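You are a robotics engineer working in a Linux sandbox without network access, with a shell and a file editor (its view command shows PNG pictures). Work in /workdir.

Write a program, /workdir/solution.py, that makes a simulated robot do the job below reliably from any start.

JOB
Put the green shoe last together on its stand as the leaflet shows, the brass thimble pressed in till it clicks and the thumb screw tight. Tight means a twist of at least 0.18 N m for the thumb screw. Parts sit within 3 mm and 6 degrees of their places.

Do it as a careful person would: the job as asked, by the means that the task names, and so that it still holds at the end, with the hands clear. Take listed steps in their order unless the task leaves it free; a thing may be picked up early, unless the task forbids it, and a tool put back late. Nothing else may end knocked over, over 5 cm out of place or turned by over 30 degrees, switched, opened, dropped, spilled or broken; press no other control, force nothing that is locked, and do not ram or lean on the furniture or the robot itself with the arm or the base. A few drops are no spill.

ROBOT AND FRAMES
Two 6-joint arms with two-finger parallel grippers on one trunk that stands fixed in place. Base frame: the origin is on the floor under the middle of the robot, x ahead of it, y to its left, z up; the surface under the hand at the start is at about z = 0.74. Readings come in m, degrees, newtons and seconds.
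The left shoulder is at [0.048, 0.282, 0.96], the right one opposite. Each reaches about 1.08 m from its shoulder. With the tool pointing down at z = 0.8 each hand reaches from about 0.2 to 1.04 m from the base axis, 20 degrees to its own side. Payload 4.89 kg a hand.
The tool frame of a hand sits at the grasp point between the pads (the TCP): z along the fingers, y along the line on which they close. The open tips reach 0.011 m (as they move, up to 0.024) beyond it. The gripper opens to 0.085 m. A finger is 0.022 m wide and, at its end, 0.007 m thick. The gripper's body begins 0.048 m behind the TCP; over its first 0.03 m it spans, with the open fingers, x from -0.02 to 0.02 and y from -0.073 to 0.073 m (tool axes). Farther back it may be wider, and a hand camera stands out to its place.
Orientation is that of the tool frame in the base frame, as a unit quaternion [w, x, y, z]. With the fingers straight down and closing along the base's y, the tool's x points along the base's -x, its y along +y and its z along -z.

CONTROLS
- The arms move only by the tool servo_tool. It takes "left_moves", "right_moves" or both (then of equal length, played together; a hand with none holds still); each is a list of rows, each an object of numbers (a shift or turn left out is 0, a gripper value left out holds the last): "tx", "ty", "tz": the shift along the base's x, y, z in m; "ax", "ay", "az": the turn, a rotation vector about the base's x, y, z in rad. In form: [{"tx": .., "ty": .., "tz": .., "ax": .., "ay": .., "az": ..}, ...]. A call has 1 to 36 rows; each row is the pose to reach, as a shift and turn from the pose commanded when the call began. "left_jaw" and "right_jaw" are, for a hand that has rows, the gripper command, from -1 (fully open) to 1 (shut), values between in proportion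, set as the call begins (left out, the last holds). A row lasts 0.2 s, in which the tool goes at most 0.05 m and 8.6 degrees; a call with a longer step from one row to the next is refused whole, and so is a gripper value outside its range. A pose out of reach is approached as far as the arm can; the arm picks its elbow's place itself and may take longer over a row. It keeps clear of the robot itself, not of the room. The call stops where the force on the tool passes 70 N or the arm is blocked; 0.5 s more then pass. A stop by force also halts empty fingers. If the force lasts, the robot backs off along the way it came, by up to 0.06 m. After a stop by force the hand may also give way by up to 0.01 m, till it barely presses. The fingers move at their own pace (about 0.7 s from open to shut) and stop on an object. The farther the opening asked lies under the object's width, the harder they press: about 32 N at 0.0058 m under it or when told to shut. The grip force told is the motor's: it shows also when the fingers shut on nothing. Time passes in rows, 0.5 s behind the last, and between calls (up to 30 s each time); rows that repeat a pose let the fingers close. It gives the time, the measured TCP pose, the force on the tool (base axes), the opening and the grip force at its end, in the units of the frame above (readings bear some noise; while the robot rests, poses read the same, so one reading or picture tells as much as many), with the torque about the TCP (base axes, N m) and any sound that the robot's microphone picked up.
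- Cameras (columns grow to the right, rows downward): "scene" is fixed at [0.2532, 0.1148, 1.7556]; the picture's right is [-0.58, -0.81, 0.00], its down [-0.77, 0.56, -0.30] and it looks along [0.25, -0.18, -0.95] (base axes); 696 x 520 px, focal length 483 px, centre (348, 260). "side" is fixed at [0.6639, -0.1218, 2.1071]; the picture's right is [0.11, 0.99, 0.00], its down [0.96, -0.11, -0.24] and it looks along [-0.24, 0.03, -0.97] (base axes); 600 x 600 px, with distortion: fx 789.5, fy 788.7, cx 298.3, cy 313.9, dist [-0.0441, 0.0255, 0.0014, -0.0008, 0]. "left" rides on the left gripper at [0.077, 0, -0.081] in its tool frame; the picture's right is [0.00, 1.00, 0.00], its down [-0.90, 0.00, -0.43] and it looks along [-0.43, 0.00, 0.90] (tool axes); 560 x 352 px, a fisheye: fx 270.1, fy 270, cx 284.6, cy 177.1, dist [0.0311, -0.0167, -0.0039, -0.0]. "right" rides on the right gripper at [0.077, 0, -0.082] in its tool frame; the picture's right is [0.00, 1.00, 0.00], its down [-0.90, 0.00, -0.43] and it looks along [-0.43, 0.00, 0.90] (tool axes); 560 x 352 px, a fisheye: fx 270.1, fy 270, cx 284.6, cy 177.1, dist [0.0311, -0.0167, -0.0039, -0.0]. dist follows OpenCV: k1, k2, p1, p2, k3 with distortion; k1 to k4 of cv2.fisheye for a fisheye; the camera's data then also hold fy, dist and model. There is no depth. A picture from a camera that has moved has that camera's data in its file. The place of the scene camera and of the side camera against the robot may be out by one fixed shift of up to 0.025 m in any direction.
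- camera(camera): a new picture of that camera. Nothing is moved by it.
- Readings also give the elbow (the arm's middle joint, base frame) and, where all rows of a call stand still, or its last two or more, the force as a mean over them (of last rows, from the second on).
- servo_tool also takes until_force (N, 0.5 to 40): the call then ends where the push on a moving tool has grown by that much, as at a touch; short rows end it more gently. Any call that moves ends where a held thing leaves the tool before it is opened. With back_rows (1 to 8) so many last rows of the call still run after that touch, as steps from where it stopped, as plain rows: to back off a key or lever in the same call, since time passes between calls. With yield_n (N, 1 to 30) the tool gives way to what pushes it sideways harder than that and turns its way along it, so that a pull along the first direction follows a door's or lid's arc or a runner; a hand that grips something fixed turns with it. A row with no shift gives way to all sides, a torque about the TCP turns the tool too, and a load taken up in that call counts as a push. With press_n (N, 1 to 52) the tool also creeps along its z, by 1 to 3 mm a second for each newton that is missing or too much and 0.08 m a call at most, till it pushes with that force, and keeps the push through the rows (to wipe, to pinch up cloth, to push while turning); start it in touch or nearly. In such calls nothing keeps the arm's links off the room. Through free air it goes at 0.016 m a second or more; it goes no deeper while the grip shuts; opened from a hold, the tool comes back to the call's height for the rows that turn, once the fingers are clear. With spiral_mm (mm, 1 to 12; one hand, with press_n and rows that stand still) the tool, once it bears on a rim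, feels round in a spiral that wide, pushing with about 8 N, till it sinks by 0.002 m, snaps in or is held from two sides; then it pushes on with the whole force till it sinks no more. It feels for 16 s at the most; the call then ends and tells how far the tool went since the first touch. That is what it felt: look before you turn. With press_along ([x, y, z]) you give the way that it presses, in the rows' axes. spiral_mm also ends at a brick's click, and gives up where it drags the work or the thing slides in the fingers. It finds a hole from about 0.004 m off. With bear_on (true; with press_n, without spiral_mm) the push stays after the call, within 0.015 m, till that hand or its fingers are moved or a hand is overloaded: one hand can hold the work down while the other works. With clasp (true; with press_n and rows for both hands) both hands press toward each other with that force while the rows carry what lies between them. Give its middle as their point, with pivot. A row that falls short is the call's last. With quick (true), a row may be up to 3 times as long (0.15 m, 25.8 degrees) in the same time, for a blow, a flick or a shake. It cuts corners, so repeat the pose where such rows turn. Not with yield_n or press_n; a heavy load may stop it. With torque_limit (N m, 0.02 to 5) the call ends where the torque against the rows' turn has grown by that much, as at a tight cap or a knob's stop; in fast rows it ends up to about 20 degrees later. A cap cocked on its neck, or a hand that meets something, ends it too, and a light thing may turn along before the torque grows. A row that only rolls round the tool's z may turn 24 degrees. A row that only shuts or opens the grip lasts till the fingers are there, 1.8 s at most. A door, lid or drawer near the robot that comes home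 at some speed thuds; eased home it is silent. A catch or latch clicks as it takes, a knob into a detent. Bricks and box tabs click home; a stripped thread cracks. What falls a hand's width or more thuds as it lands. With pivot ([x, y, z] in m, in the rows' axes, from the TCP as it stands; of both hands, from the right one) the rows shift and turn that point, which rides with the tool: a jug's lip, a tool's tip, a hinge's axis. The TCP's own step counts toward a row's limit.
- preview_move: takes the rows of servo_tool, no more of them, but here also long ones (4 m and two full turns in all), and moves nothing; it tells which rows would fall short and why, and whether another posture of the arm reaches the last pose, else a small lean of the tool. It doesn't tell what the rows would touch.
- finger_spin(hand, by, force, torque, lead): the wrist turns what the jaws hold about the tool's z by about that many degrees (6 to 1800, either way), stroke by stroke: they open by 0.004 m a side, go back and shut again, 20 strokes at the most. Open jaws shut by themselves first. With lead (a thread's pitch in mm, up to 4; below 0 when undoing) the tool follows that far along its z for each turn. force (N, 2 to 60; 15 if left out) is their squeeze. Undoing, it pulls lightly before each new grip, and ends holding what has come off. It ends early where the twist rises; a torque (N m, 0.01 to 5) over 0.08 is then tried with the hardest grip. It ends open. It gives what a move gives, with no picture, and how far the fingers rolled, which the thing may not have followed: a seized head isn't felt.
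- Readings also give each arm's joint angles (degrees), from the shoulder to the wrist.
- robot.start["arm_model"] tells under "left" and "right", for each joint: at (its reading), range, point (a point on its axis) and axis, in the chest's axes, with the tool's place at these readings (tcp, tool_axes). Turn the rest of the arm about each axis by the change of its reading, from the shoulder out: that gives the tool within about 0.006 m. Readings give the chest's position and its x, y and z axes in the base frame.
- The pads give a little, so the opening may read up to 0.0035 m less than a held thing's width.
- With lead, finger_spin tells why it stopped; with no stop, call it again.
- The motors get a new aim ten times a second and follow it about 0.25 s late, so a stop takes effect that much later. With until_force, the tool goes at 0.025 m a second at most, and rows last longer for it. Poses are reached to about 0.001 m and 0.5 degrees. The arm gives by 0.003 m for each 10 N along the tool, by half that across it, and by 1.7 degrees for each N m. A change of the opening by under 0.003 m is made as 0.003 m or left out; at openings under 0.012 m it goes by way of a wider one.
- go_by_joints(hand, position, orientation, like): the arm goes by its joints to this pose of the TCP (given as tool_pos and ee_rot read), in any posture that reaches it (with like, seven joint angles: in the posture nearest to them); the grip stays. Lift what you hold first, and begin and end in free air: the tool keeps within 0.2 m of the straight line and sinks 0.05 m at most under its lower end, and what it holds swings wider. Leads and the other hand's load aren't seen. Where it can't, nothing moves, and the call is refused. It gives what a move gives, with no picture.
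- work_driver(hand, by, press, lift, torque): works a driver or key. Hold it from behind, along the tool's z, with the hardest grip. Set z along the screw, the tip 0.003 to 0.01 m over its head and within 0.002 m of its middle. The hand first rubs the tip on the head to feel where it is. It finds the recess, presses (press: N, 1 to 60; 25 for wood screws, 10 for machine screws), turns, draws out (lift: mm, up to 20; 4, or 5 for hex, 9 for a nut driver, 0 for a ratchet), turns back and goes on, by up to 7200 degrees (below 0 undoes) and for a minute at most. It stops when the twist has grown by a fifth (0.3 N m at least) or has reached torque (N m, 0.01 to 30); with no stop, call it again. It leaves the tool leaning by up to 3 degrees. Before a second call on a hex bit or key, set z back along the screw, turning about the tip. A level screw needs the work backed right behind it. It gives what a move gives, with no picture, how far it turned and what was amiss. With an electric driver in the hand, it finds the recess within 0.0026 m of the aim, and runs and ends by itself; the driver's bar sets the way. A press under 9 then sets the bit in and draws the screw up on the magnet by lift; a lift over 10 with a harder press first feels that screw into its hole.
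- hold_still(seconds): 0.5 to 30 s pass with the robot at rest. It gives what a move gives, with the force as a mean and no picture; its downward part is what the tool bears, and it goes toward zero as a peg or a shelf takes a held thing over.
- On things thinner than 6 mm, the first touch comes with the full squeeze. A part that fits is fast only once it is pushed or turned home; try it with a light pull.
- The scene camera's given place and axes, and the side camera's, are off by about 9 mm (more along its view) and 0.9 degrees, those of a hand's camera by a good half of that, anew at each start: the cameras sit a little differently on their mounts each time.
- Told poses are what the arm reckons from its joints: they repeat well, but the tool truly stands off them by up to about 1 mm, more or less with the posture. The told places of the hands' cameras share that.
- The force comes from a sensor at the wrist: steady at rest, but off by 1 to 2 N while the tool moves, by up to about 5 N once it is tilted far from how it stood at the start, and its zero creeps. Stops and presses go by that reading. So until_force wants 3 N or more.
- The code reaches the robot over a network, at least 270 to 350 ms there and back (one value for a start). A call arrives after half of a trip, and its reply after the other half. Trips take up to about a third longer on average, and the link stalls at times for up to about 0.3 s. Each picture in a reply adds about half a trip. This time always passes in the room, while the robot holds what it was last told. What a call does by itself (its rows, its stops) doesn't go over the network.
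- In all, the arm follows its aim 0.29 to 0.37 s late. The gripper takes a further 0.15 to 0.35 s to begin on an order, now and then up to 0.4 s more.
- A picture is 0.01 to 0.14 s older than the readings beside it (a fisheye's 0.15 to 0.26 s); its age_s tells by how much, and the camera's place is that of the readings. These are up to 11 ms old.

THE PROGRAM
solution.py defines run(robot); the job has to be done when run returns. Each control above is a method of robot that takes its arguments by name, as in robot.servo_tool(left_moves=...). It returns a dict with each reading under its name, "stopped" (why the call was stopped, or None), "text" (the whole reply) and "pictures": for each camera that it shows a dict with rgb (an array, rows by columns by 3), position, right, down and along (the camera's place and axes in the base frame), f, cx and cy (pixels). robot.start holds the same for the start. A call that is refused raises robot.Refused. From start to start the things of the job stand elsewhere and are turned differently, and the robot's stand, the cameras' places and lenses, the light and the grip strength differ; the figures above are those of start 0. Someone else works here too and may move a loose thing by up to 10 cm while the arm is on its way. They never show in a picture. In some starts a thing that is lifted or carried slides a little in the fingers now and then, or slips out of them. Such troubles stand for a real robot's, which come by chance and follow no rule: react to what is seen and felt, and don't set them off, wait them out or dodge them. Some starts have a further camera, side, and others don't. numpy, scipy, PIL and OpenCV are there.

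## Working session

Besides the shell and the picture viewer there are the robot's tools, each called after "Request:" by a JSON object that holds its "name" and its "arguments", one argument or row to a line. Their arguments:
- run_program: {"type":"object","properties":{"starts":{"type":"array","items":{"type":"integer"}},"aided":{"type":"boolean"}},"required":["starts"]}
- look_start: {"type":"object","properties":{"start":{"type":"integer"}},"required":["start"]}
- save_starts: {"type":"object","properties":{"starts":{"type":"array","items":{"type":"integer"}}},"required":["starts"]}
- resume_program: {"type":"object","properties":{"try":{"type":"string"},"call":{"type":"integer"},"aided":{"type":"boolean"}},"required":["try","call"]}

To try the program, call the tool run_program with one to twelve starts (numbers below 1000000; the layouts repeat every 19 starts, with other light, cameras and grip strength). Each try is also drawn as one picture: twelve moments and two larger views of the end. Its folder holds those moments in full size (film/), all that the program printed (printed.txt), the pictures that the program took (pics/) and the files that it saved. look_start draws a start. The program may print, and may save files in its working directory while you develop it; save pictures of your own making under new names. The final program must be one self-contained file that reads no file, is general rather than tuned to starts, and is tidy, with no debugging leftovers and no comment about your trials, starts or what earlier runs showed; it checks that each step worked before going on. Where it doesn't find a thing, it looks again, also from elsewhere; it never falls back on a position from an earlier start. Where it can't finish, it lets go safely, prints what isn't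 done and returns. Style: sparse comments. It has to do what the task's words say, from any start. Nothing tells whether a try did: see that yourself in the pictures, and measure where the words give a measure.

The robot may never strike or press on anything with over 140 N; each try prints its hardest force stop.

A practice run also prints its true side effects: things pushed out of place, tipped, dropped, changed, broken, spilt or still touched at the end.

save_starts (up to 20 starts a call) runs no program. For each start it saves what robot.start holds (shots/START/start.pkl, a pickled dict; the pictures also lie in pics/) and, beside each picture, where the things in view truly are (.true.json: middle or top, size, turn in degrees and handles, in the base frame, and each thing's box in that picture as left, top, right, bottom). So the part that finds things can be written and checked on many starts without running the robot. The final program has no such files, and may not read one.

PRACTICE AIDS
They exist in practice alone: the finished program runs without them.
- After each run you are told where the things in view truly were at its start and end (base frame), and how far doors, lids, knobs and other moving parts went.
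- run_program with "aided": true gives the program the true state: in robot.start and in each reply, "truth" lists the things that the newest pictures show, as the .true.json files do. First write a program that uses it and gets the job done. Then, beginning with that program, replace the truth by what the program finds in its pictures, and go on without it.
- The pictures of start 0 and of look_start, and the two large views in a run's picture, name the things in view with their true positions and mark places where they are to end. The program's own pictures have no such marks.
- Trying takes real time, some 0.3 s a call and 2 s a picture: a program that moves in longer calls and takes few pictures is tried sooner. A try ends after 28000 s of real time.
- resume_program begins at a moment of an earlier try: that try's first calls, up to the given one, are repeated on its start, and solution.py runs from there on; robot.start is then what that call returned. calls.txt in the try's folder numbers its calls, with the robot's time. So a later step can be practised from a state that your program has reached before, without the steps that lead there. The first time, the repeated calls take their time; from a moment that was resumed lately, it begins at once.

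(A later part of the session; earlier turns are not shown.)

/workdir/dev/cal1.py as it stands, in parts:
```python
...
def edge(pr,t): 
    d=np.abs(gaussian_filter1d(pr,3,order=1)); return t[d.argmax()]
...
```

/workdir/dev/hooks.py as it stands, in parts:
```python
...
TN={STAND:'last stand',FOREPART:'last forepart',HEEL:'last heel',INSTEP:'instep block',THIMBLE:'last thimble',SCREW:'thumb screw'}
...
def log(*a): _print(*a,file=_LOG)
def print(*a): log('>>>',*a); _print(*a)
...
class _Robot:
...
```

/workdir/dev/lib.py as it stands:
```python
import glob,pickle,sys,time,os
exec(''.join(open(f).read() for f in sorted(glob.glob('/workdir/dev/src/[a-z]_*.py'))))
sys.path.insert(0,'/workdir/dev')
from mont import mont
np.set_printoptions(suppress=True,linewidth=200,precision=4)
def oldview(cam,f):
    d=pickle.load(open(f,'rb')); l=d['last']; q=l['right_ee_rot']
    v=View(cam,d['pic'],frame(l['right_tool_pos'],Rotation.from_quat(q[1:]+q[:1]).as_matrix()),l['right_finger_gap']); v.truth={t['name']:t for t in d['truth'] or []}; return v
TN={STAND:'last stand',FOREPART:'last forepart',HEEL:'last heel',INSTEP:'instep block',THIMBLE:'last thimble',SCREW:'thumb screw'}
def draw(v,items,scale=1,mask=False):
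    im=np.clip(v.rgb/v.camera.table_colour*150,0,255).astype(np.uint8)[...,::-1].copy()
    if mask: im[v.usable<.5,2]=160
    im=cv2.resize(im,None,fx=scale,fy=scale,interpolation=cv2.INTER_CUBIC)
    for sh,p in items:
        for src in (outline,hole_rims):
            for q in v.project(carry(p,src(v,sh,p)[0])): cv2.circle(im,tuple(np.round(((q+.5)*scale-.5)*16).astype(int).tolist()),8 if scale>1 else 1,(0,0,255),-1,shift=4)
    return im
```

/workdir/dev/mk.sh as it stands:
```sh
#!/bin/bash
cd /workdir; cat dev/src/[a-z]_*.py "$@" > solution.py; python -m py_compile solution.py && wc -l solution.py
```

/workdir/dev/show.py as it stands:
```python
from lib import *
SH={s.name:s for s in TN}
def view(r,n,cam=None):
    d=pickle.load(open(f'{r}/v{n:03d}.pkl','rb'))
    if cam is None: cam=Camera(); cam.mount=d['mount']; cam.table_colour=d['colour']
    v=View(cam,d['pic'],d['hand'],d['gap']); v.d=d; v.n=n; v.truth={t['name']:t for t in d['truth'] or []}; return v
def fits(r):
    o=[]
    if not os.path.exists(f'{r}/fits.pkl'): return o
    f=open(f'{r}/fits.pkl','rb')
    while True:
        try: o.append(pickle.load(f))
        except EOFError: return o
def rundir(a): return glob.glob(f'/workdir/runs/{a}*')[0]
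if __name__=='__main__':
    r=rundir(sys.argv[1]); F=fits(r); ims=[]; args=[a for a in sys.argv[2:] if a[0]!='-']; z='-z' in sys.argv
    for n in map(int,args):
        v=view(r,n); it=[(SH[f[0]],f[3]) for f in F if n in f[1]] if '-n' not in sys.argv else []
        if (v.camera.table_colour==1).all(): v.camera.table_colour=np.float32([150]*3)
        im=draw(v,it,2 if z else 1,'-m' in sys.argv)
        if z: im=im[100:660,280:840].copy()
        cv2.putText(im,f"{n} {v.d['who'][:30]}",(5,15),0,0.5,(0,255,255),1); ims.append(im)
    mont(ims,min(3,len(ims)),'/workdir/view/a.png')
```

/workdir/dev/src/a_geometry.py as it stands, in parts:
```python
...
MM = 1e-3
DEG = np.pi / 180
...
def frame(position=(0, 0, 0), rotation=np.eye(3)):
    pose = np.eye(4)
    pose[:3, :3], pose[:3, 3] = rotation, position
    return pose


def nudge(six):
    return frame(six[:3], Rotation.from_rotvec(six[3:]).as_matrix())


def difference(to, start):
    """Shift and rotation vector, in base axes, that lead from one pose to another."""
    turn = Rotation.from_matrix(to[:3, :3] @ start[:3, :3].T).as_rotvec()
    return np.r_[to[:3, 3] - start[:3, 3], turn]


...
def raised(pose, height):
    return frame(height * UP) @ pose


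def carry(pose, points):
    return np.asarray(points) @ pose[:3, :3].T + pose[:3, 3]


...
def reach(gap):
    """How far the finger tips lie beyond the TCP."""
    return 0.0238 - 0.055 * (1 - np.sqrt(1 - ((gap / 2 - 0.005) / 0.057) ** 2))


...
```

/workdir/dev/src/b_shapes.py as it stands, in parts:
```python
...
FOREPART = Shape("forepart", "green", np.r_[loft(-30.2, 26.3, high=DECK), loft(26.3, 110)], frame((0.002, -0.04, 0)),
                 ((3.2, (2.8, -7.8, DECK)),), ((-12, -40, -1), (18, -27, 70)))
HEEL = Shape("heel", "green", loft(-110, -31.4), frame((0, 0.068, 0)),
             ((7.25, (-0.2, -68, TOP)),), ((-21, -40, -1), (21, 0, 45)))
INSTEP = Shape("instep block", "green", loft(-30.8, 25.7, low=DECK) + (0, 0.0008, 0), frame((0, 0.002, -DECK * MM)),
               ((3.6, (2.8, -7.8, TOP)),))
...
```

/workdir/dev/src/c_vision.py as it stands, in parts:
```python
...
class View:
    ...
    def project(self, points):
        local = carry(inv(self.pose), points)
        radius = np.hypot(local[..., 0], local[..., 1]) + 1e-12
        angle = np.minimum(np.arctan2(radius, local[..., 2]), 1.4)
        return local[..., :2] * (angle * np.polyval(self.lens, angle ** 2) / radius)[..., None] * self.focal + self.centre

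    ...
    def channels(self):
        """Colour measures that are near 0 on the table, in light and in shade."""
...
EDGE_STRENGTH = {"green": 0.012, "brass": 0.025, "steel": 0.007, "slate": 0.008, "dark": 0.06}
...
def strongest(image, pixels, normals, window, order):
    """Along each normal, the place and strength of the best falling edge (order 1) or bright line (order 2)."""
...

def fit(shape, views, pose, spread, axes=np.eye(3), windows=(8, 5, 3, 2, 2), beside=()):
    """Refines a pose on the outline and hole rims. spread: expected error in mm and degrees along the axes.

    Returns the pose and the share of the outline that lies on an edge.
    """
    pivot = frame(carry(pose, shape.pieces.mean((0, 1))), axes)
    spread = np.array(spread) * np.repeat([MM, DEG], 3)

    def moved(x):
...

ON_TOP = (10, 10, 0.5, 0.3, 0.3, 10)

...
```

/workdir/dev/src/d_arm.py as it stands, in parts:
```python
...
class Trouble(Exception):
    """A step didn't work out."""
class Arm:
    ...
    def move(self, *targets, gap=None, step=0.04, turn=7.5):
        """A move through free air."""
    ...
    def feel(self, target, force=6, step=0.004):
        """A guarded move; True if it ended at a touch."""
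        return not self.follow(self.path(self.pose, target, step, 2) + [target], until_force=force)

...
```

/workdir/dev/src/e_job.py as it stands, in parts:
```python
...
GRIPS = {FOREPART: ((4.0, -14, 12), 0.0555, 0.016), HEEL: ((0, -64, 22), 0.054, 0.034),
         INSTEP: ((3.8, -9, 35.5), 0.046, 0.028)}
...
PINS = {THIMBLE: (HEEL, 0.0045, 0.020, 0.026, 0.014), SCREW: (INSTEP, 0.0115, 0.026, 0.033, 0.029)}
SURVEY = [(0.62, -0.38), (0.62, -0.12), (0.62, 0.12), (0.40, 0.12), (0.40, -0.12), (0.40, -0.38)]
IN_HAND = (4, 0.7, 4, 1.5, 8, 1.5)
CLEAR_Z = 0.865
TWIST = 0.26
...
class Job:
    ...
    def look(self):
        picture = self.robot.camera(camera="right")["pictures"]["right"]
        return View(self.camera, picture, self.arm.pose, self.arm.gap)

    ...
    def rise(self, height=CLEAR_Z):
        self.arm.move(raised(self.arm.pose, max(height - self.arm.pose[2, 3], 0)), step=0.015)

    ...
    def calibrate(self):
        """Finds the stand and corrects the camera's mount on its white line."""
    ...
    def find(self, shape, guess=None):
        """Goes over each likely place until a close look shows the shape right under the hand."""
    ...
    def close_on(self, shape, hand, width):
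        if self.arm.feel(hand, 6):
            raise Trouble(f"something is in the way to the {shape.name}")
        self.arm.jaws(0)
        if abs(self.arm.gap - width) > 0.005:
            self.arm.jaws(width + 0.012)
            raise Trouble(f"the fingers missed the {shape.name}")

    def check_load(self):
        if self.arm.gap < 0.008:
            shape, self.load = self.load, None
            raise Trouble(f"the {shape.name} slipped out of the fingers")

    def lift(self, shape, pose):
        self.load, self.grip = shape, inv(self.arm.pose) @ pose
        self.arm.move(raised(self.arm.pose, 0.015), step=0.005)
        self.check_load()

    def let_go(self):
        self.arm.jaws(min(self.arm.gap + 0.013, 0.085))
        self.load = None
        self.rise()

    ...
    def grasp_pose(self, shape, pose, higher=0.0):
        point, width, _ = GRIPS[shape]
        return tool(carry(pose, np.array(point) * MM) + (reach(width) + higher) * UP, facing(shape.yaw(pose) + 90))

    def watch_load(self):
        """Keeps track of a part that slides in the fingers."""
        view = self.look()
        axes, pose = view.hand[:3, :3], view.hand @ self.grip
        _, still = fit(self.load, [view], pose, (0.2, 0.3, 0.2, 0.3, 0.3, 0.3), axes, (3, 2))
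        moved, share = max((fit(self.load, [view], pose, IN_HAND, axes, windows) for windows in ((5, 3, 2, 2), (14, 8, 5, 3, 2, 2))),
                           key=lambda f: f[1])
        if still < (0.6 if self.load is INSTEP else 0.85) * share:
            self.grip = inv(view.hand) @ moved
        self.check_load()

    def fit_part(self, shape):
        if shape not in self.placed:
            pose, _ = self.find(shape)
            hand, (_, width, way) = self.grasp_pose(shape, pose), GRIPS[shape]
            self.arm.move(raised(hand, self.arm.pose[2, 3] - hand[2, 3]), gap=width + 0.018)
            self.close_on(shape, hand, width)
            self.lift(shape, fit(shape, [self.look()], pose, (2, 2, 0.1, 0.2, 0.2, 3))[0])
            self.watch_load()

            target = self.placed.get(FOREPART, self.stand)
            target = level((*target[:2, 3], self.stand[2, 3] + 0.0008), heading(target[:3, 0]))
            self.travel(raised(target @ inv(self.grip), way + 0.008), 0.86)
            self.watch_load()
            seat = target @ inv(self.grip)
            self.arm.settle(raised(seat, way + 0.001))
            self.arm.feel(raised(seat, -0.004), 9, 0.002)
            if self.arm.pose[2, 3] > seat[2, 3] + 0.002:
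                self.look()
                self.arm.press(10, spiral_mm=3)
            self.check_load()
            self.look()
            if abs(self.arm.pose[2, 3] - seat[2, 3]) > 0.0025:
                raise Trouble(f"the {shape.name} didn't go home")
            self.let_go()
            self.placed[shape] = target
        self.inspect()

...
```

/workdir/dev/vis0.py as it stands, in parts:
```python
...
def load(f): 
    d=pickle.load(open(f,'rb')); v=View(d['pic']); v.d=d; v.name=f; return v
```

Request:
{"name": "run_program", "arguments": {
  "starts": [1,2],
  "aided": true
}}

```text
start 1: the program ran to its end; ended at 525 s after 231 calls; force stops 0; side effects: none; picture: runs/012_start1/film.png
truly, at the start (base frame, m): last stand middle [0.475, -0.09, 0.757], turned -180.0 degrees; last forepart middle [0.386, -0.363, 0.762], turned 38.0 degrees; last heel middle [0.291, 0.109, 0.77], turned 10.0 degrees; instep block middle [0.5, 0.122, 0.753], turned -55.0 degrees; last thimble middle [0.383, 0.07, 0.749], turned -151.0 degrees; thumb screw middle [0.26, -0.055, 0.749], turned 148.0 degrees; leaflet middle [0.663, -0.12, 0.873], turned -91.0 degrees; toe cap middle [0.532, 0.28, 0.757], turned -90.0 degrees; side panel middle [0.457, 0.236, 0.757], turned -90.0 degrees; leaflet middle [0.734, 0.52, 0.873], turned -90.0 degrees; side panel middle [0.457, 0.324, 0.757], turned 90.0 degrees; overlay board middle [0.445, 0.28, 0.748], turned -90.0 degrees; eyestay middle [0.4, 0.28, 0.757], turned 0.0 degrees; parts block middle [0.33, -0.09, 0.761], turned -90.0 degrees; eyestay middle [0.35, 0.28, 0.757], turned 0.0 degrees; stitching pallet middle [0.44, 0.52, 0.752], turned -90.0 degrees
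truly, at the end (base frame, m): last stand middle [0.475, -0.09, 0.757], turned -180.0 degrees; last forepart middle [0.477, -0.128, 0.78], turned -179.0 degrees; last heel middle [0.473, -0.021, 0.788], turned -179.0 degrees; instep block middle [0.473, -0.086, 0.804], turned 179.0 degrees; last thimble middle [0.383, 0.07, 0.749], turned -151.0 degrees; thumb screw middle [0.26, -0.055, 0.749], turned 148.0 degrees; stitching pallet middle [0.44, 0.52, 0.752], turned -90.0 degrees; parts block middle [0.33, -0.09, 0.761], turned -90.0 degrees; leaflet middle [0.663, -0.12, 0.873], turned -91.0 degrees; mesh vamp middle [0.44, 0.77, 0.759], turned -90.0 degrees; side panel middle [0.457, 0.324, 0.757], turned 90.0 degrees; vamp rest middle [0.435, 0.77, 0.748], turned -90.0 degrees; leaflet middle [0.734, 0.52, 0.873], turned -90.0 degrees; eyestay middle [0.4, 0.28, 0.757], turned 0.0 degrees; eyestay middle [0.35, 0.28, 0.757], turned 0.0 degrees; overlay board middle [0.445, 0.28, 0.748], turned -90.0 degrees
Trouble: the instep block didn't go home
Trouble: the instep block didn't go home
Trouble: the instep block isn't in its place
Trouble: the instep block isn't in its place
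Trouble: the instep block isn't in its place
Trouble: the instep block isn't in its place
Not done: instep block set on, thimble pressed in, thumb screw tight, last centred on the stand

start 2: the program crashed; ended at 296 s after 133 calls; force stops 0; side effects: none; picture: runs/012_start2/film.png
truly, at the start (base frame, m): last stand middle [0.469, -0.046, 0.757], turned -177.0 degrees; last forepart middle [0.403, -0.276, 0.762], turned -101.0 degrees; last heel middle [0.31, 0.095, 0.77], turned -112.0 degrees; instep block middle [0.486, 0.153, 0.753], turned -18.0 degrees; last thimble middle [0.239, -0.019, 0.749], turned 157.0 degrees; thumb screw middle [0.294, -0.182, 0.749], turned -98.0 degrees; toe cap middle [0.532, 0.33, 0.757], turned -90.0 degrees; side panel middle [0.457, 0.286, 0.757], turned -90.0 degrees; leaflet middle [0.734, -0.04, 0.873], turned -90.0 degrees; side panel middle [0.457, 0.374, 0.757], turned 90.0 degrees; overlay board middle [0.445, 0.33, 0.748], turned -90.0 degrees; eyestay middle [0.4, 0.33, 0.757], turned 0.0 degrees; parts block middle [0.33, -0.04, 0.761], turned -90.0 degrees; leaflet middle [0.734, 0.57, 0.873], turned -90.0 degrees; eyestay middle [0.35, 0.33, 0.757], turned 0.0 degrees
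truly, at the end (base frame, m): last stand middle [0.469, -0.046, 0.757], turned -177.0 degrees; last forepart middle [0.472, -0.086, 0.78], turned -176.0 degrees; last heel middle [0.464, 0.019, 0.788], turned -177.0 degrees; instep block middle [0.465, -0.044, 0.804], turned -175.0 degrees; last thimble middle [0.239, -0.019, 0.749], turned 157.0 degrees; thumb screw middle [0.294, -0.182, 0.749], turned -98.0 degrees; parts block middle [0.33, -0.04, 0.761], turned -90.0 degrees; stitching pallet middle [0.44, 0.57, 0.752], turned -90.0 degrees; clamp button middle [0.28, 0.51, 0.746], turned -90.0 degrees; side panel middle [0.457, 0.374, 0.757], turned 90.0 degrees; eyestay middle [0.35, 0.33, 0.757], turned 0.0 degrees; eyestay middle [0.4, 0.33, 0.757], turned 0.0 degrees; side panel middle [0.457, 0.286, 0.757], turned -90.0 degrees; overlay board middle [0.445, 0.33, 0.748], turned -90.0 degrees; toe cap middle [0.532, 0.33, 0.757], turned -90.0 degrees; leaflet middle [0.734, 0.57, 0.873], turned -90.0 degrees
ouble: the hand was stopped: stopped in row 6 (right hand): the held thing left the tool; the commanded pose is now the measured one
Traceback (most recent call last):
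numpy._core._exceptions._UFuncOutputCastingError: Cannot cast ufunc 'multiply' output from dtype('float64') to dtype('bool') with casting rule 'same_kind'

During handling of the above exception, another exception occurred:

Traceback (most recent call last):
  File "solution.py", line 1066, in run
    def run(robot): _run(_Robot(robot))
                    ~~~~^^^^^^^^^^^^^^^
  File "solution.py", line 993, in run
    while steps and job.attempt(*next(iter(steps.values()))):
                    ~~~~~~~~~~~^^^^^^^^^^^^^^^^^^^^^^^^^^^^^
  File "solution.py", line 970, in attempt
    step(*parts)
    ~~~~^^^^^^^^
  File "solution.py", line 925, in press_thimble
    self.set_pin(THIMBLE)
    ~~~~~~~~~~~~^^^^^^^^^
  File "solution.py", line 893, in set_pin
    self.take_pin(shape)
    ~~~~~~~~~~~~~^^^^^^^
  File "solution.py", line 867, in take_pin
    if self.lies_handy(shape, pose):
       ~~~~~~~~~~~~~~~^^^^^^^^^^^^^
  File "solution.py", line 1057, in g
    r=f(self,*a,**k); log(f'  {name} ->',np.round(r,4) if name!='pin_grasp' else (tool_yaw(r[0]).round(),np.round(r[1:3],4))); return r
                                         ~~~~~~~~^^^^^
numpy._core._exceptions._UFuncOutputCastingError: Cannot cast ufunc 'multiply' output from dtype('float64') to dtype('bool') with casting rule 'same_kind'
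```

```bash
cd /workdir; cut -c1-200 runs/012_start1/log.txt | sed -n '3,75p'; echo; cut -c1-200 runs/012_start2/log.txt | sed -n '4,200p'
```

```text
  line share=0.99 at [477.2 -94.2 752.3] yaw 180.0 mount [0. 0. 0. 0. 0. 0.]
  line share=0.99 at [475.2 -90.  759.2] yaw -180.0 mount [ 2.6  1.  -7.  -0.   0.4  0. ]
  search forepart [(0.92, [384.0, -363.0]), (0.54, [278.0, 135.0]), (0.27, [498.0, 99.0])]
  look 12 find<fit_part 
  locate forepart sure=0.90 at [ 386.5 -363.6  740.3] yaw 38.4 moved 3
  68s close_on<fit_part [] ok=True off=[ 0.2 -0.1  0.1] z=0.7722 F=[0.3, 0.0, 1.2] gap=0.0549 
  look 13 fit_part<attempt 
  fit forepart fit_part<attempt share=0.88 change=[-0.3  0.2  0.2 -0.1 -0.   0.4] 
  look 14 watch_load<fit_part true in hand [54.6 -6.  19.2] tilt 11 yaw-hand 91
  fit forepart watch_load<fit_part share=0.15 change=[-0.7 -0.1 -0.  -0.1  0.1 -0.2] 
  fit forepart watch_load<fit_part share=0.99 change=[  0.3  -0.6  -9.8 -10.3  -0.3  -0. ] 
  fit forepart watch_load<fit_part share=0.99 change=[  0.3  -0.6  -9.8 -10.3  -0.3  -0. ] 
  look 15 watch_load<fit_part true in hand [53.2 -6.3 32.7] tilt 16 yaw-hand 90
  fit forepart watch_load<fit_part share=0.03 change=[-0.  -0.  -0.  -0.   0.   0.1] 
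  fit forepart watch_load<fit_part share=0.19 change=[-0.6  0.7 -1.7  2.2  1.1 -0.9] 
  fit forepart watch_load<fit_part share=0.87 change=[ -0.2  -0.1 -15.2 -15.5  -0.2   0.4] 
  87s fit_part<attempt [9] ok=False off=[0.  0.4 3.4] z=0.7853 F=[-0.1, -1.3, -1.8] gap=0.0543 
  look 16 fit_part<attempt true in hand [53.5 -6.3 32.8] tilt 0 yaw-hand 91
  look 17 inspect<fit_part 
  look 18 inspect<fit_part 
  fit stand inspect<fit_part share=0.99 change=[-0.3  0.4 -2.3 -0.2 -0.   0. ] on stand=[-0.3  0.4 -2.3 -0.2 -0.   0. ]
  fit forepart inspect<fit_part share=0.81 change=[-0.3  0.   0.9 -0.2 -0.1 -0.1] on stand=[-0.4 -0.   1.8 -0.1 -0.2 -0.1]
  search heel [(0.89, [291.0, 108.0]), (0.61, [411.0, -381.0]), (0.61, [372.0, -342.0]), (0.49, [501.0, 123.0])]
  look 19 find<fit_part 
  locate heel sure=0.89 at [291.4 105.3 740.6] yaw 10.0 moved 3
  120s close_on<fit_part [] ok=True off=[0.  0.1 0.2] z=0.7827 F=[-0.3, 0.1, 0.1] gap=0.0529 
  look 20 fit_part<attempt 
  fit heel fit_part<attempt share=0.86 change=[ 0.7 -0.1  0.   0.1  0.   0.7] 
  look 21 watch_load<fit_part true in hand [-0.3 -0.7 12.9] tilt 0 yaw-hand 91
  fit heel watch_load<fit_part share=0.89 change=[-0.2  0.1 -0.   0.2  0.  -0. ] 
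  fit heel watch_load<fit_part share=0.87 change=[-0.3  0.7  0.1  0.8  0.1 -0.1] 
  fit heel watch_load<fit_part share=0.87 change=[-0.3  0.7  0.1  0.8  0.1 -0.1] 
  look 22 watch_load<fit_part true in hand [-0.5  0.1 12.1] tilt 0 yaw-hand 90
  fit heel watch_load<fit_part share=0.60 change=[0.  0.  0.2 0.1 0.1 0.1] 
  fit heel watch_load<fit_part share=0.70 change=[ 0.1  0.7  1.   0.1 -0.   0.3] 
  fit heel watch_load<fit_part share=0.70 change=[ 0.1  0.8  1.   0.1 -0.   0.3] 
  look 23 fit_part<attempt true in hand [ 0.4  0.5 12.7] tilt 0 yaw-hand 90
  look 24 inspect<fit_part 
  look 25 inspect<fit_part 
  fit stand inspect<fit_part share=0.98 change=[-0.4  0.5 -2.7 -0.1 -0.   0. ] on stand=[-0.4  0.5 -2.7 -0.1 -0.   0. ]
  fit forepart inspect<fit_part share=0.79 change=[-0.2  0.3 -0.4 -0.1 -0.   0.1] on stand=[-0.6  0.3  1.4 -0.2 -0.2 -0. ]
  fit heel inspect<fit_part share=0.78 change=[ 0.1  0.5  0.6 -0.   0.1  0.5] on stand=[-0.5  0.5  1.3  0.1 -0.   0.4]
  search instep block [(0.89, [499.0, 123.0]), (0.64, [288.0, 97.0]), (0.51, [352.0, -336.0]), (0.5, [422.0, -397.0])]
  look 26 find<fit_part 
  locate instep block sure=0.86 at [500.2 123.7 740.1] yaw -54.4 moved 1
  181s close_on<fit_part [] ok=True off=[-0.1  0.   0.2] z=0.7642 F=[0.5, 0.1, 0.7] gap=0.0459 
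  look 27 fit_part<attempt 
  fit instep block fit_part<attempt share=0.80 change=[ 0.1  0.1  0.   0.1 -0.  -0.4] 
  look 28 watch_load<fit_part true in hand [-6.2  2.6 11. ] tilt 0 yaw-hand -91
  fit instep block watch_load<fit_part share=0.72 change=[-0.2 -0.1  0.   0.1  0.  -0. ] 
  fit instep block watch_load<fit_part share=0.86 change=[-0.4 -1.2  1.4  0.1  0.3  0.4] 
  fit instep block watch_load<fit_part share=0.86 change=[-0.4 -1.2  1.4  0.1  0.3  0.4] 
  look 29 watch_load<fit_part true in hand [-6.2  2.2 10.9] tilt 0 yaw-hand -90
  fit instep block watch_load<fit_part share=0.27 change=[-0.2  0.1  0.1  0.  -0.1 -0.1] 
  fit instep block watch_load<fit_part share=0.63 change=[-0.6 -3.   3.9  0.1  0.3  0.1] 
  fit instep block watch_load<fit_part share=0.63 change=[-0.6 -3.   3.9  0.1  0.3  0.1] 
  200s fit_part<attempt [9] ok=False off=[0.2 0.4 6.7] z=0.8159 F=[0.0, 0.7, 1.1] gap=0.0456 
  look 30 fit_part<attempt true in hand [-6.7  2.2 11.9] tilt 0 yaw-hand -90
  218s fit_part<attempt [10] spiral ok=True off=[-1.7  3.2 -0.1] z=0.8158 F=[-0.9, 2.4, 7.5] gap=0.0456 the right tool went since the first touch: [-0.0015, 0.0034, 0.0001] 
  look 31 fit_part<attempt true in hand [-6.8  2.6 11.8] tilt 0 yaw-hand -89
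>>> Trouble: the instep block didn't go home
  look 32 put_down<recover true in hand [-6.7  2.5 11.5] tilt 1 yaw-hand -89
  230s put_down<recover [4] ok=False off=[0.5 0.2 7. ] z=0.7652 F=[0.3, -0.1, 0.4] gap=0.0456 
  search instep block [(0.92, [447.0, -294.0]), (0.45, [469.0, -19.0]), (0.38, [480.0, -176.0]), (0.26, [603.0, 27.0])]
  look 39 find<fit_part 
  locate instep block sure=0.90 at [ 447.6 -294.6  740. ] yaw -159.1 moved 1
  275s close_on<fit_part [] ok=True off=[0.1 0.1 0. ] z=0.7636 F=[0.4, -0.3, 0.6] gap=0.0465 
  look 40 fit_part<attempt 
  fit instep block fit_part<attempt share=0.82 change=[ 0.   0.3  0.   0.1 -0.  -0.7] 
  look 41 watch_load<fit_part true in hand [-7.   2.1 10.4] tilt 0 yaw-hand -90
  fit instep block watch_load<fit_part share=0.79 change=[-0.1  0.1  0.2  0.1 -0.  -0. ] 
  fit instep block watch_load<fit_part share=0.96 change=[-0.4 -0.8  1.7 -0.   0.2  0.3] 
  fit instep block watch_load<fit_part share=0.97 change=[-0.4 -0.8  1.7 -0.   0.2  0.3] 

  line share=0.99 at [469.  -45.6 759. ] yaw -178.3 mount [ 5.2  2.6 14.1 -0.2 -0.5  0.7]
  search forepart [(0.92, [402.0, -276.0]), (0.51, [292.0, 120.0]), (0.28, [465.0, 150.0])]
  look 12 find<fit_part 
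  locate forepart sure=0.89 at [ 403.9 -274.7  740.7] yaw -101.5 moved 3
  66s close_on<fit_part [] ok=True off=[-0.1 -0.1  0.2] z=0.7720 F=[-0.1, 0.3, 0.0] gap=0.0548 
  look 13 fit_part<attempt 
  fit forepart fit_part<attempt share=0.84 change=[ 0.3  0.3  0.   0.1 -0.  -0.6] 
  look 14 watch_load<fit_part true in hand [-53.1   5.5  10.9] tilt 0 yaw-hand -89
  fit forepart watch_load<fit_part share=0.80 change=[ 0.2  0.   0.1 -0.1 -0.   0. ] 
  fit forepart watch_load<fit_part share=0.85 change=[-0.2 -0.4  1.1  0.3  0.4  0.3] 
  fit forepart watch_load<fit_part share=0.85 change=[-0.2 -0.4  1.1  0.3  0.4  0.3] 
  72s travel<fit_part [] ok=False off=[ -91.4 -183.3   45.1] z=0.8603 F=[0.3, -1.5, -0.3] gap=0.0024 stopped in row 6 (right hand): the held thing left the tool; the commanded pose is now the measured
>>> Trouble: the hand was stopped: stopped in row 6 (right hand): the held thing left the tool; the commanded pose is now the measured one
  search forepart [(0.91, [390.0, -273.0]), (0.52, [292.0, 120.0]), (0.28, [465.0, 150.0])]
  look 21 find<fit_part 
  locate forepart sure=0.90 at [ 392.8 -271.3  740.7] yaw -104.6 moved 4
  113s close_on<fit_part [] ok=True off=[0.  0.  0.1] z=0.7724 F=[-0.6, -0.7, 1.6] gap=0.0548 
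  look 22 fit_part<attempt 
  fit forepart fit_part<attempt share=0.83 change=[ 0.3  0.7  0.   0.  -0.  -0.6] 
  look 23 watch_load<fit_part true in hand [-53.6   5.5  11.5] tilt 0 yaw-hand -89
  fit forepart watch_load<fit_part share=0.83 change=[-0.2 -0.2 -0.1  0.2  0.1  0. ] 
  fit forepart watch_load<fit_part share=0.85 change=[-0.4 -0.5  0.1  0.2  0.2  0.3] 
  fit forepart watch_load<fit_part share=0.85 change=[-0.4 -0.5  0.2  0.2  0.2  0.3] 
  look 24 watch_load<fit_part true in hand [-54.1   5.7  14.6] tilt 5 yaw-hand -90
  fit forepart watch_load<fit_part share=0.25 change=[-0.5 -0.2 -0.1  0.   0.2 -0.2] 
  fit forepart watch_load<fit_part share=0.86 change=[-0.4 -1.2 -4.  -4.8  0.2  0.2] 
  fit forepart watch_load<fit_part share=0.87 change=[-0.4 -1.1 -4.1 -4.8  0.2  0.2] 
  126s fit_part<attempt [9] ok=False off=[0.1 0.1 3.3] z=0.7896 F=[0.1, 0.4, -1.4] gap=0.0548 
  look 25 fit_part<attempt true in hand [-54.2   6.2  14.1] tilt 0 yaw-hand -90
  look 26 inspect<fit_part 
  look 27 inspect<fit_part 
  fit stand inspect<fit_part share=1.00 change=[-0.1 -0.  -1.5 -0.2  0.  -0.1] on stand=[-0.1 -0.  -1.5 -0.2  0.  -0.1]
  fit forepart inspect<fit_part share=0.80 change=[ 0.8  0.  -0.1 -0.1 -0.1 -0.4] on stand=[ 0.8  0.   0.7 -0.1 -0.1 -0.4]
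  search heel [(0.88, [309.0, 99.0]), (0.61, [417.0, -273.0]), (0.59, [360.0, -267.0]), (0.49, [492.0, 159.0])]
  look 28 find<fit_part 
  locate heel sure=0.90 at [307.4  97.6 741.4] yaw -113.0 moved 2
  159s close_on<fit_part [] ok=True off=[-0.1  0.1  0.4] z=0.7831 F=[0.5, 0.7, 0.9] gap=0.0524 
  look 29 fit_part<attempt 
  fit heel fit_part<attempt share=0.84 change=[-1.2  0.1  0.1  0.  -0.   0.5] 
  look 30 watch_load<fit_part true in hand [ 0.   0.2 12.5] tilt 0 yaw-hand -88
  fit heel watch_load<fit_part share=0.86 change=[ 0.1 -0.3  0.  -0.2 -0.1  0. ] 
  fit heel watch_load<fit_part share=0.89 change=[ 0.1 -0.4  0.1 -0.2 -0.1  0. ] 
  fit heel watch_load<fit_part share=0.57 change=[ 0.4  1.  -1.4 -2.7  0.4  2.2] 
  look 31 watch_load<fit_part true in hand [ 0.2 -0.1 16.3] tilt 1 yaw-hand -87
  fit heel watch_load<fit_part share=0.24 change=[ 0.2 -0.5  0.  -0.5  0.1 -0. ] 
  fit heel watch_load<fit_part share=0.73 change=[ 0.4 -1.  -2.  -1.7  0.6  1.9] 
  fit heel watch_load<fit_part share=0.73 change=[ 0.1 -1.1 -2.1 -1.4 -0.1  1.4] 
  177s fit_part<attempt [9] ok=False off=[-0.3 -0.3  4.5] z=0.8045 F=[0.4, -0.1, -1.5] gap=0.0516 
  look 32 fit_part<attempt true in hand [ 0.5  0.4 16.5] tilt 0 yaw-hand -87
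  look 33 inspect<fit_part 
  look 34 inspect<fit_part 
  fit stand inspect<fit_part share=1.00 change=[-0.2  0.2 -1.6 -0.1  0.  -0.1] on stand=[-0.2  0.2 -1.6 -0.1  0.  -0.1]
  fit forepart inspect<fit_part share=0.84 change=[-0.1  0.   0.1 -0.  -0.1  0.1] on stand=[ 0.7  0.1  0.8 -0.1 -0.2 -0.3]
  fit heel inspect<fit_part share=0.72 change=[-0.3  0.4  0.5 -0.1 -0.  -0.4] on stand=[-0.4  0.3  1.2  0.  -0.  -0.9]
  search instep block [(0.88, [486.0, 156.0]), (0.63, [325.0, 95.0]), (0.55, [432.0, -276.0]), (0.5, [339.0, -264.0])]
  look 35 find<fit_part 
  locate instep block sure=0.92 at [483.9 154.5 740.3] yaw -19.0 moved 3
  210s close_on<fit_part [] ok=True off=[0.  0.  0.2] z=0.7641 F=[0.2, -0.7, -0.1] gap=0.046 
  look 36 fit_part<attempt 
  fit instep block fit_part<attempt share=0.77 change=[ 0.2  0.1  0.1  0.1 -0.  -0.3] 
  look 37 watch_load<fit_part true in hand [-6.6  2.3 11.1] tilt 0 yaw-hand -89
  fit instep block watch_load<fit_part share=0.78 change=[-0.1 -0.1  0.1  0.1 -0.   0. ] 
  fit instep block watch_load<fit_part share=0.90 change=[-0.2 -0.8  1.1 -0.   0.3  0.2] 
  fit instep block watch_load<fit_part share=0.90 change=[-0.2 -0.8  1.1 -0.   0.3  0.2] 
  look 38 watch_load<fit_part true in hand [-7.   2.5 10.4] tilt 0 yaw-hand -88
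  fit instep block watch_load<fit_part share=0.43 change=[-0.4  0.   0.1  0.2 -0.  -0. ] 
  fit instep block watch_load<fit_part share=0.80 change=[-1.2 -2.8  2.9  0.3  0.3  0.3] 
  fit instep block watch_load<fit_part share=0.67 change=[-0.7 -2.   0.8 -3.6 -1.1 -0.9] 
  230s fit_part<attempt [9] ok=False off=[ 0.2  1.1 11. ] z=0.8208 F=[-0.9, 1.2, -0.1] gap=0.0456 
  look 39 fit_part<attempt true in hand [-6.1  2.2 11.7] tilt 9 yaw-hand -88
  249s fit_part<attempt [10] spiral ok=True off=[-1.7  1.6 -5.1] z=0.8157 F=[1.3, -7.2, 10.4] gap=0.0451 the right tool went since the first touch: [-0.0019, 0.002, 0.0] 
  look 40 fit_part<attempt true in hand [-7.7  2.5 11.7] tilt 0 yaw-hand -89
  look 41 inspect<fit_part 
  look 42 inspect<fit_part 
  fit stand inspect<fit_part share=1.00 change=[-0.1  0.2 -1.6 -0.2 -0.  -0. ] on stand=[-0.1  0.2 -1.6 -0.2 -0.  -0. ]
  fit forepart inspect<fit_part share=0.84 change=[-0.6 -0.9  0.1  0.   0.   2.5] on stand=[ 0.2 -0.9  1.  -0.1 -0.1  2.2]
  fit heel inspect<fit_part share=0.88 change=[ 2.8 -0.8  0.3  0.   0.1  1.3] on stand=[ 2.3 -0.5  1.6  0.   0.1  0.5]
  fit instep block inspect<fit_part share=0.72 change=[ 1.5 -0.7 -0.1  0.   0.   0.2] on stand=[ 2.  -0.7  0.7  0.1 -0.  -0.1]
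  search thimble [(0.53, [242.0, -14.0])]
  look 49 find<take_pin 
  locate thimble sure=0.77 at [239.7 -15.7 739.9] yaw 65.9 moved 3
```

```bash
cd /workdir/dev; grep -n "insp" ../runs/012_start1/log.txt | tail -7 | cut -c1-170; python show.py 012_start1 27 28 29 22 63 64 -z
```

```text
124:  fit instep block inspect<fit_part share=0.45 change=[ 0.3 -1.5 -0.6  0.   0.   0.1] on stand=[-0.4 -1.4  0.2  0.1 -0.1  0. ]
126:  look 82 inspect<fit_part 
127:  look 83 inspect<fit_part 
128:  fit stand inspect<fit_part share=0.99 change=[-0.2  0.3 -2.5 -0.1 -0.   0. ] on stand=[-0.2  0.3 -2.5 -0.1 -0.   0. ]
129:  fit forepart inspect<fit_part share=0.84 change=[-0.1  0.2 -0.  -0.1 -0.   0. ] on stand=[-0.1 -1.9  1.6 -0.6 -0.4  1.2]
130:  fit heel inspect<fit_part share=0.84 change=[ 0.  -0.3 -0.3  0.   0.   0.1] on stand=[ 2.6 -3.9  1.   0.1  0.2  1.1]
131:  fit instep block inspect<fit_part share=0.42 change=[ 0.  -2.  -0.3  0.   0.   0. ] on stand=[-0.6 -1.8  0.5  0.1 -0.1  0. ]
```

View /workdir/view/a.png

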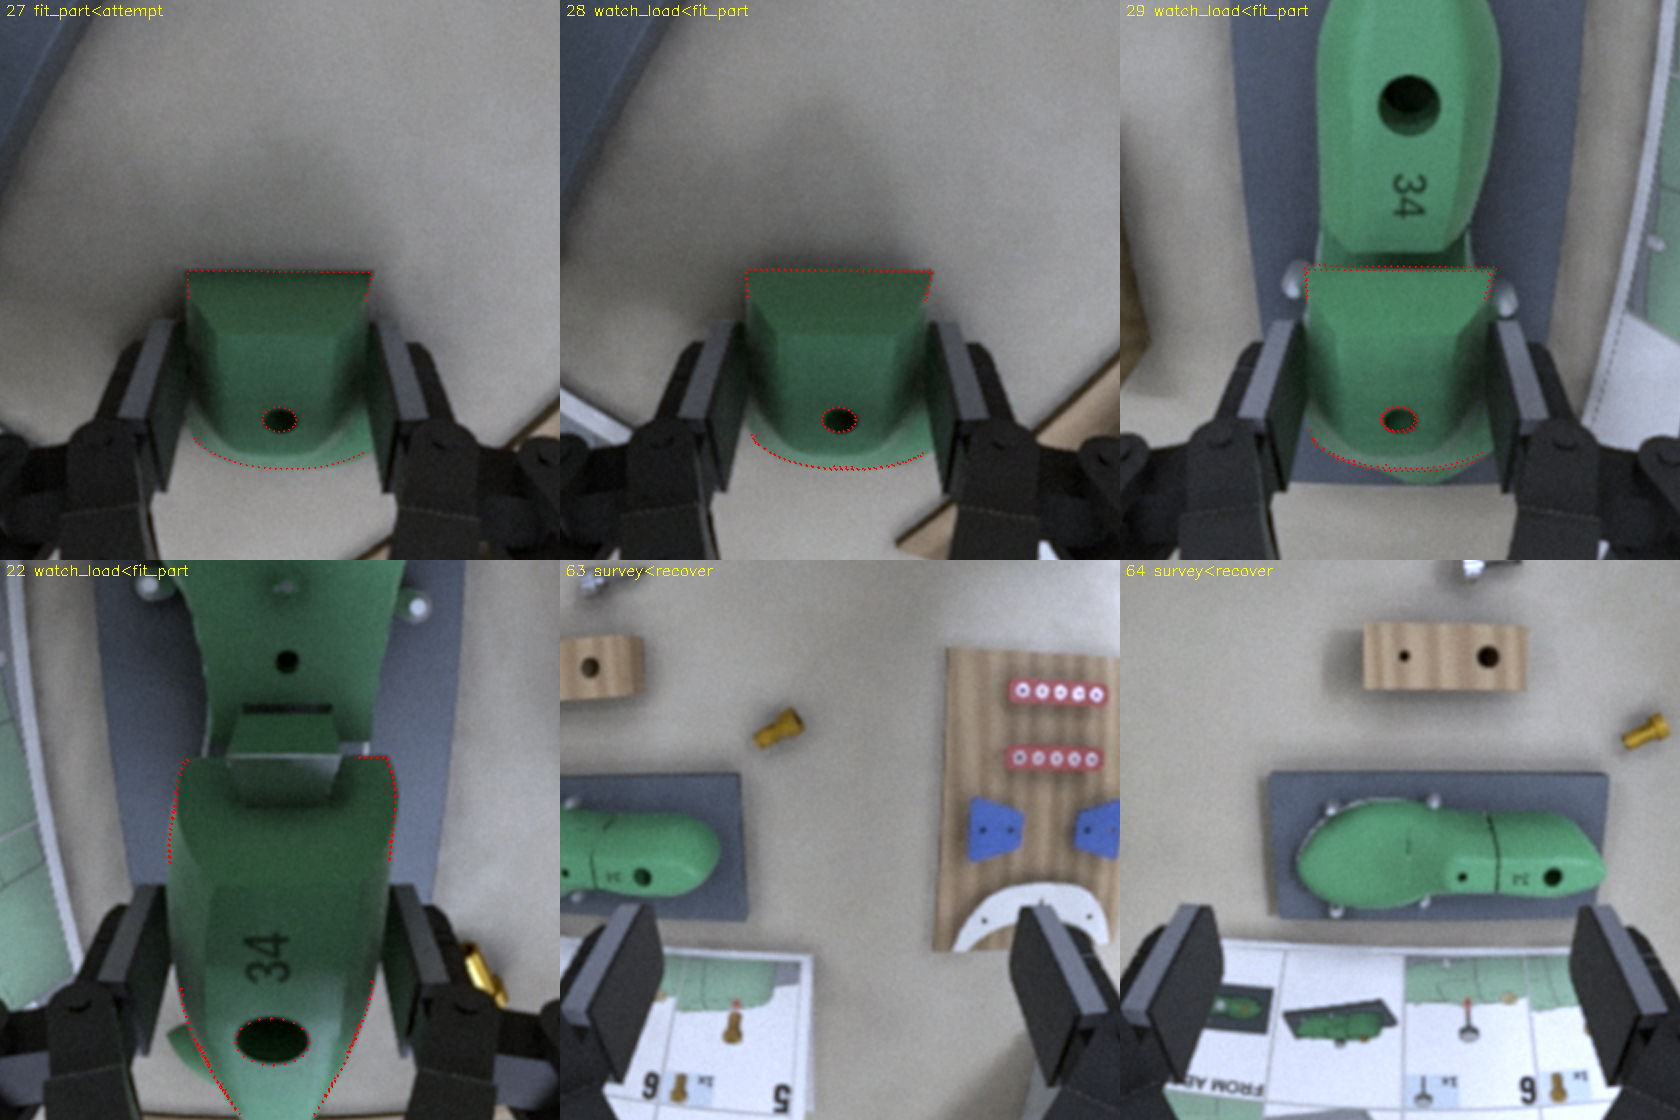

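```bash
cd /workdir/dev; python - <<'E'
p='src/c_vision.py'; s=open(p).read()
a=s.index('def fit(shape'); b=s.index('ON_TOP =')
s=s[:a]+'''def fit(shape, views, pose, spread, pivot=None, windows=(8, 5, 3, 2, 2), beside=()):
    """Refines a pose on the outline and hole rims. spread: expected error in mm and degrees about the pivot.

    Returns the pose and the share of the outline and rims that lies on an edge.
    """
    pivot = frame(carry(pose, shape.pieces.mean((0, 1)))) if pivot is None else pivot
    spread = np.array(spread) * np.repeat([MM, DEG], 3)

    def moved(x):
        return pivot @ nudge(x * spread) @ inv(pivot) @ pose

    def misses(x, marks):
        now = moved(x)
        return np.concatenate([np.sum((view.project(carry(now, points)) - found) * normals, 1)
                               for view, points, normals, found in marks])

    x = np.zeros(6)
    for window in windows:
        marks, totals, now = [], [], moved(x)
        for view in views:
            for source, colour in ((outline, shape.colour), (hole_rims, "dark")):
                points, normals = source(view, shape, now, beside)
                found, strength = strongest(view.channels[colour], view.project(carry(now, points)), normals, window, 1)
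                good = strength > EDGE_STRENGTH[colour]
                marks.append((view, points[good], normals[good], found[good]))
                totals.append(len(points))
        trust = np.repeat([0.5, 2] * len(views), [len(mark[1]) for mark in marks])
        for _ in range(3):
            miss = misses(x, marks)
            slope = np.array([(misses(x + 1e-3 * unit, marks) - miss) * 1e3 for unit in np.eye(6)])
            weight = trust / (1 + (miss / (0.3 * window)) ** 2)
            x = x - np.linalg.solve(slope * weight @ slope.T + np.eye(6), slope * weight @ miss + x)
    return moved(x), trust @ (np.abs(misses(x, marks)) < 1) / max(np.dot([0.5, 2] * len(views), totals), 15)


'''+s[b:]
open(p,'w').write(s)
p='hooks.py'; s=open(p).read()
s=s.replace("np.round(r,4) if name!='pin_grasp'","np.round(float(r),4) if name!='pin_grasp'")
open(p,'w').write(s)
E
cat > t3.py <<'E'
# in-hand fits against truth
from show import *
IN={FOREPART:(0.7,0.4,5,1,12,1),HEEL:(0.5,0.4,5,1,3,1),INSTEP:(0.3,0.3,5,0.5,1.5,0.5)}
np.set_printoptions(precision=1)
for r in sys.argv[1:]:
  for r in sorted(glob.glob(f'/workdir/runs/{r}*')):
    N=len(glob.glob(r+'/v*.pkl')); ref=None
    for n in range(N):
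        v=view(r,n); d=v.d
        if not d.get('load') or SH[d['load']] in PINS: ref=None; continue
        sh=SH[d['load']]; t=v.truth.get(TN[sh])
        if ref is None: ref=d['grip']; grip=ref; print(r[-12:],sh.name)
        piv=v.hand@frame((0,0,reach(v.gap)-0.003))
        res=[fit(sh,[v],v.hand@grip,IN[sh],piv,w) for w in ((5,3,2,2),(14,8,5,3,2,2),(24,14,8,5,3,2,2))]
        p,q=max(res,key=lambda f:f[1]); grip=inv(v.hand)@p
        c=sh.pieces.reshape(-1,3); c=(c.min(0)+c.max(0))/2
        if sh is HEEL: c[1]+=0.0055
        print(n,d['who'][:10],'shares',[round(float(x[1]),2) for x in res],'est',carry(grip,c)*1e3,'rot',difference(grip,ref)[3:]/DEG,'true',carry(inv(v.hand),t['centre'])*1e3,t['tilt'],'err',(carry(p,c)-t['centre'])@v.hand[:3,:3]*1e3)
E
python t3.py 012
```

```text
s/012_start1 forepart
14 watch_load shares [0.99, 0.99, 0.99] est [54.2 -6.2 18.6] rot [ -0.2 -10.    0.2] true [54.6 -6.  19.2] 11 err [-0.4 -0.2 -0.6]
15 watch_load shares [0.26, 0.87, 0.87] est [53.2 -6.3 31.9] rot [ -0.7 -25.1  -0.2] true [53.2 -6.3 32.7] 16 err [-0.  -0.  -0.8]
16 fit_part<a shares [0.74, 0.75, 0.74] est [54.1 -6.6 32. ] rot [ -1.1 -26.2  -0.4] true [53.5 -6.3 32.8] 0 err [ 0.6 -0.3 -0.8]
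s/012_start1 heel
21 watch_load shares [0.92, 0.92, 0.92] est [-1.  -0.2 12.2] rot [-0.   0.9  0.1] true [-0.3 -0.7 12.9] 0 err [-0.8  0.5 -0.7]
22 watch_load shares [0.62, 0.62, 0.62] est [-0.9 -0.  11.6] rot [-0.   0.4 -0.3] true [-0.5  0.1 12.1] 0 err [-0.4 -0.1 -0.5]
23 fit_part<a shares [0.75, 0.73, 0.73] est [-0.6 -0.4 11.9] rot [ 0.2  0.7 -1.3] true [ 0.4  0.5 12.7] 0 err [-1.  -0.8 -0.8]
s/012_start1 instep block
28 watch_load shares [0.69, 0.69, 0.69] est [-7.3  2.1 10.4] rot [ 0.1  0.  -0.1] true [-6.2  2.6 11. ] 0 err [-1.1 -0.5 -0.6]
29 watch_load shares [0.68, 0.68, 0.68] est [-7.3  2.4  9.5] rot [ 0.3 -0.1 -0.1] true [-6.2  2.2 10.9] 0 err [-1.1  0.2 -1.4]
30 fit_part<a shares [0.54, 0.6, 0.6] est [-8.1  2.5 13.6] rot [ 0.3  4.9 -0.1] true [-6.7  2.2 11.9] 0 err [-1.4  0.3  1.7]
31 fit_part<a shares [0.61, 0.62, 0.62] est [-8.1  2.3 13.6] rot [ 0.3  5.9 -0.2] true [-6.8  2.6 11.8] 0 err [-1.2 -0.3  1.7]
32 put_down<r shares [0.86, 0.89, 0.89] est [-7.3  2.1 11.2] rot [ 0.3  1.2 -0.3] true [-6.7  2.5 11.5] 1 err [-0.7 -0.4 -0.3]
s/012_start1 instep block
41 watch_load shares [0.97, 0.97, 0.97] est [-7.2  2.3  9.2] rot [ 0.2  0.2 -0.1] true [-7.   2.1 10.4] 0 err [-0.2  0.2 -1.2]
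42 watch_load shares [0.7, 0.71, 0.71] est [-7.1  2.7  8.8] rot [ 0.4 -0.2 -0.2] true [-6.3  2.5  9.6] 0 err [-0.8  0.2 -0.8]
43 fit_part<a shares [0.55, 0.55, 0.55] est [-6.9  2.5 12.9] rot [ 0.2 -1.4 -0.1] true [-5.5  2.7 11.2] 7 err [-1.4 -0.1  1.8]
44 fit_part<a shares [0.57, 0.57, 0.56] est [-7.5  2.5 11.5] rot [ 0.   4.9 -0.1] true [-7.1  2.9 11.2] 0 err [-0.3 -0.4  0.3]
45 put_down<r shares [0.85, 0.94, 0.94] est [-7.1  2.4  9.6] rot [ 0.1  0.7 -0.4] true [-6.4  2.3 10.7] 0 err [-0.7  0.1 -1.1]
s/012_start1 instep block
54 watch_load shares [0.8, 0.8, 0.8] est [-7.4  2.3  9.9] rot [ 0.1  0.1 -0.1] true [-6.1  2.  10.6] 0 err [-1.3  0.3 -0.7]
55 watch_load shares [0.7, 0.71, 0.71] est [-7.3  2.5  8.9] rot [ 0.3 -0.1 -0.3] true [-6.8  2.5 10.7] 0 err [-0.5  0.1 -1.8]
56 fit_part<a shares [0.07, 0.51, 0.51] est [-6.9  2.5 16.5] rot [ 0.1 -2.  -0.2] true [-5.4  2.5 11.7] 13 err [-1.5 -0.   4.7]
57 fit_part<a shares [0.1, 0.54, 0.55] est [-7.2  2.4 11.4] rot [ 0.   4.8 -0.3] true [-7.   2.4 10.5] 0 err [-0.2  0.   0.9]
s/012_start2 forepart
14 watch_load shares [0.88, 0.87, 0.87] est [-53.9   6.3   9.3] rot [-0.2 -0.3 -0.3] true [-53.1   5.5  10.9] 0 err [-0.8  0.8 -1.6]
s/012_start2 forepart
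23 watch_load shares [0.89, 0.9, 0.9] est [-53.8   6.3  10.3] rot [-0.1 -0.2 -0.3] true [-53.6   5.5  11.5] 0 err [-0.3  0.8 -1.2]
24 watch_load shares [0.89, 0.89, 0.89] est [-53.6   6.3  13.6] rot [-0.2  4.8 -0.2] true [-54.1   5.7  14.6] 5 err [ 0.5  0.6 -0.9]
25 fit_part<a shares [0.87, 0.87, 0.49] est [-54.    6.6  13.6] rot [-0.1  4.9 -0.2] true [-54.2   6.2  14.1] 0 err [ 0.2  0.4 -0.5]
s/012_start2 heel
30 watch_load shares [0.9, 0.9, 0.9] est [ 1.   0.9 11.9] rot [0.2 0.3 0. ] true [ 0.   0.2 12.5] 0 err [ 1.   0.7 -0.6]
31 watch_load shares [0.76, 0.76, 0.76] est [ 1.7  1.2 14.5] rot [ 0.3  1.5 -1.1] true [ 0.2 -0.1 16.3] 1 err [ 1.5  1.3 -1.8]
32 fit_part<a shares [0.58, 0.59, 0.59] est [ 1.5  1.1 15.2] rot [ 0.3  1.6 -1. ] true [ 0.5  0.4 16.5] 0 err [ 1.   0.6 -1.3]
s/012_start2 instep block
37 watch_load shares [0.93, 0.93, 0.93] est [-7.4  2.3  9.9] rot [ 0.1  0.  -0.2] true [-6.6  2.3 11.1] 0 err [-0.7 -0.  -1.2]
38 watch_load shares [0.7, 0.64, 0.64] est [-7.3  3.1  9.7] rot [ 0.5 -0.5 -0.4] true [-7.   2.5 10.4] 0 err [-0.4  0.6 -0.7]
39 fit_part<a shares [0.08, 0.39, 0.51] est [-6.7  2.9 13.7] rot [ 0.7 -3.7 -0.4] true [-6.1  2.2 11.7] 9 err [-0.6  0.7  2. ]
40 fit_part<a shares [0.13, 0.6, 0.6] est [-7.2  3.1 11.5] rot [ 0.7  3.1 -0.5] true [-7.7  2.5 11.7] 0 err [ 0.4  0.5 -0.2]
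```

```bash
cd /workdir/dev; python - <<'E'
p='src/e_job.py'; s=open(p).read()
a=s.index('    def watch_load'); b=s.index('    def fit_part')
s=s[:a]+'''    def watch_load(self):
        """Keeps track of a part that slides or swings in the fingers."""
        self.check_load()
        view = self.look()
        contact = view.hand @ frame((0, 0, reach(view.gap) - 0.003))
        pose, share = max((fit(self.load, [view], view.hand @ self.grip, SLIDES[self.load], contact, (*wide, 5, 3, 2, 2))
                           for wide in ((), (14, 8), (26, 14, 8))), key=lambda f: f[1])
        if share < 0.35:
            raise Trouble(f"the {self.load.name} sits askew in the fingers")
        self.grip = inv(view.hand) @ pose

'''+s[b:]
s=s.replace("IN_HAND = (4, 0.7, 4, 1.5, 8, 1.5)\n","# How each green part may shift (mm) and turn (degrees) between the pads, in the hand's axes.\nSLIDES = {FOREPART: (0.7, 0.4, 5, 1, 12, 1), HEEL: (0.5, 0.4, 5, 1, 3, 1), INSTEP: (0.3, 0.3, 5, 0.5, 1.5, 0.5)}\n")
open(p,'w').write(s)
E
cat > r2.py <<'E'
def run(robot):
    job=Job(_Robot(robot)); job.calibrate(); pose=None
    for pt,w in (((4,-14,12),.0555),((4,-20,12),.052),((4,-20,4),.053),((4,-14,4),.056),((4,-24,6),.052),((4,-17,6),.054)):
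        try:
            GRIPS[FOREPART]=(pt,w,0.016); log('GRIP',pt)
            pose,_=job.find(FOREPART,pose); hand=job.grasp_pose(FOREPART,pose)
            job.arm.move(raised(hand, job.arm.pose[2, 3] - hand[2, 3]), gap=w + 0.018)
            job.close_on(FOREPART,hand,w); job.lift(FOREPART,pose); job.look()
            job.arm.move(raised(hand,0.09),frame((0.1,0,0))@raised(hand,0.09),raised(hand,0.09),raised(hand,0.04)); job.look()
            job.arm.feel(hand,4); job.let_go()
        except Trouble as e: log(e); job.rise()
E
./mk.sh dev/hooks.py dev/r2.py
```

```text
1084 solution.py
```

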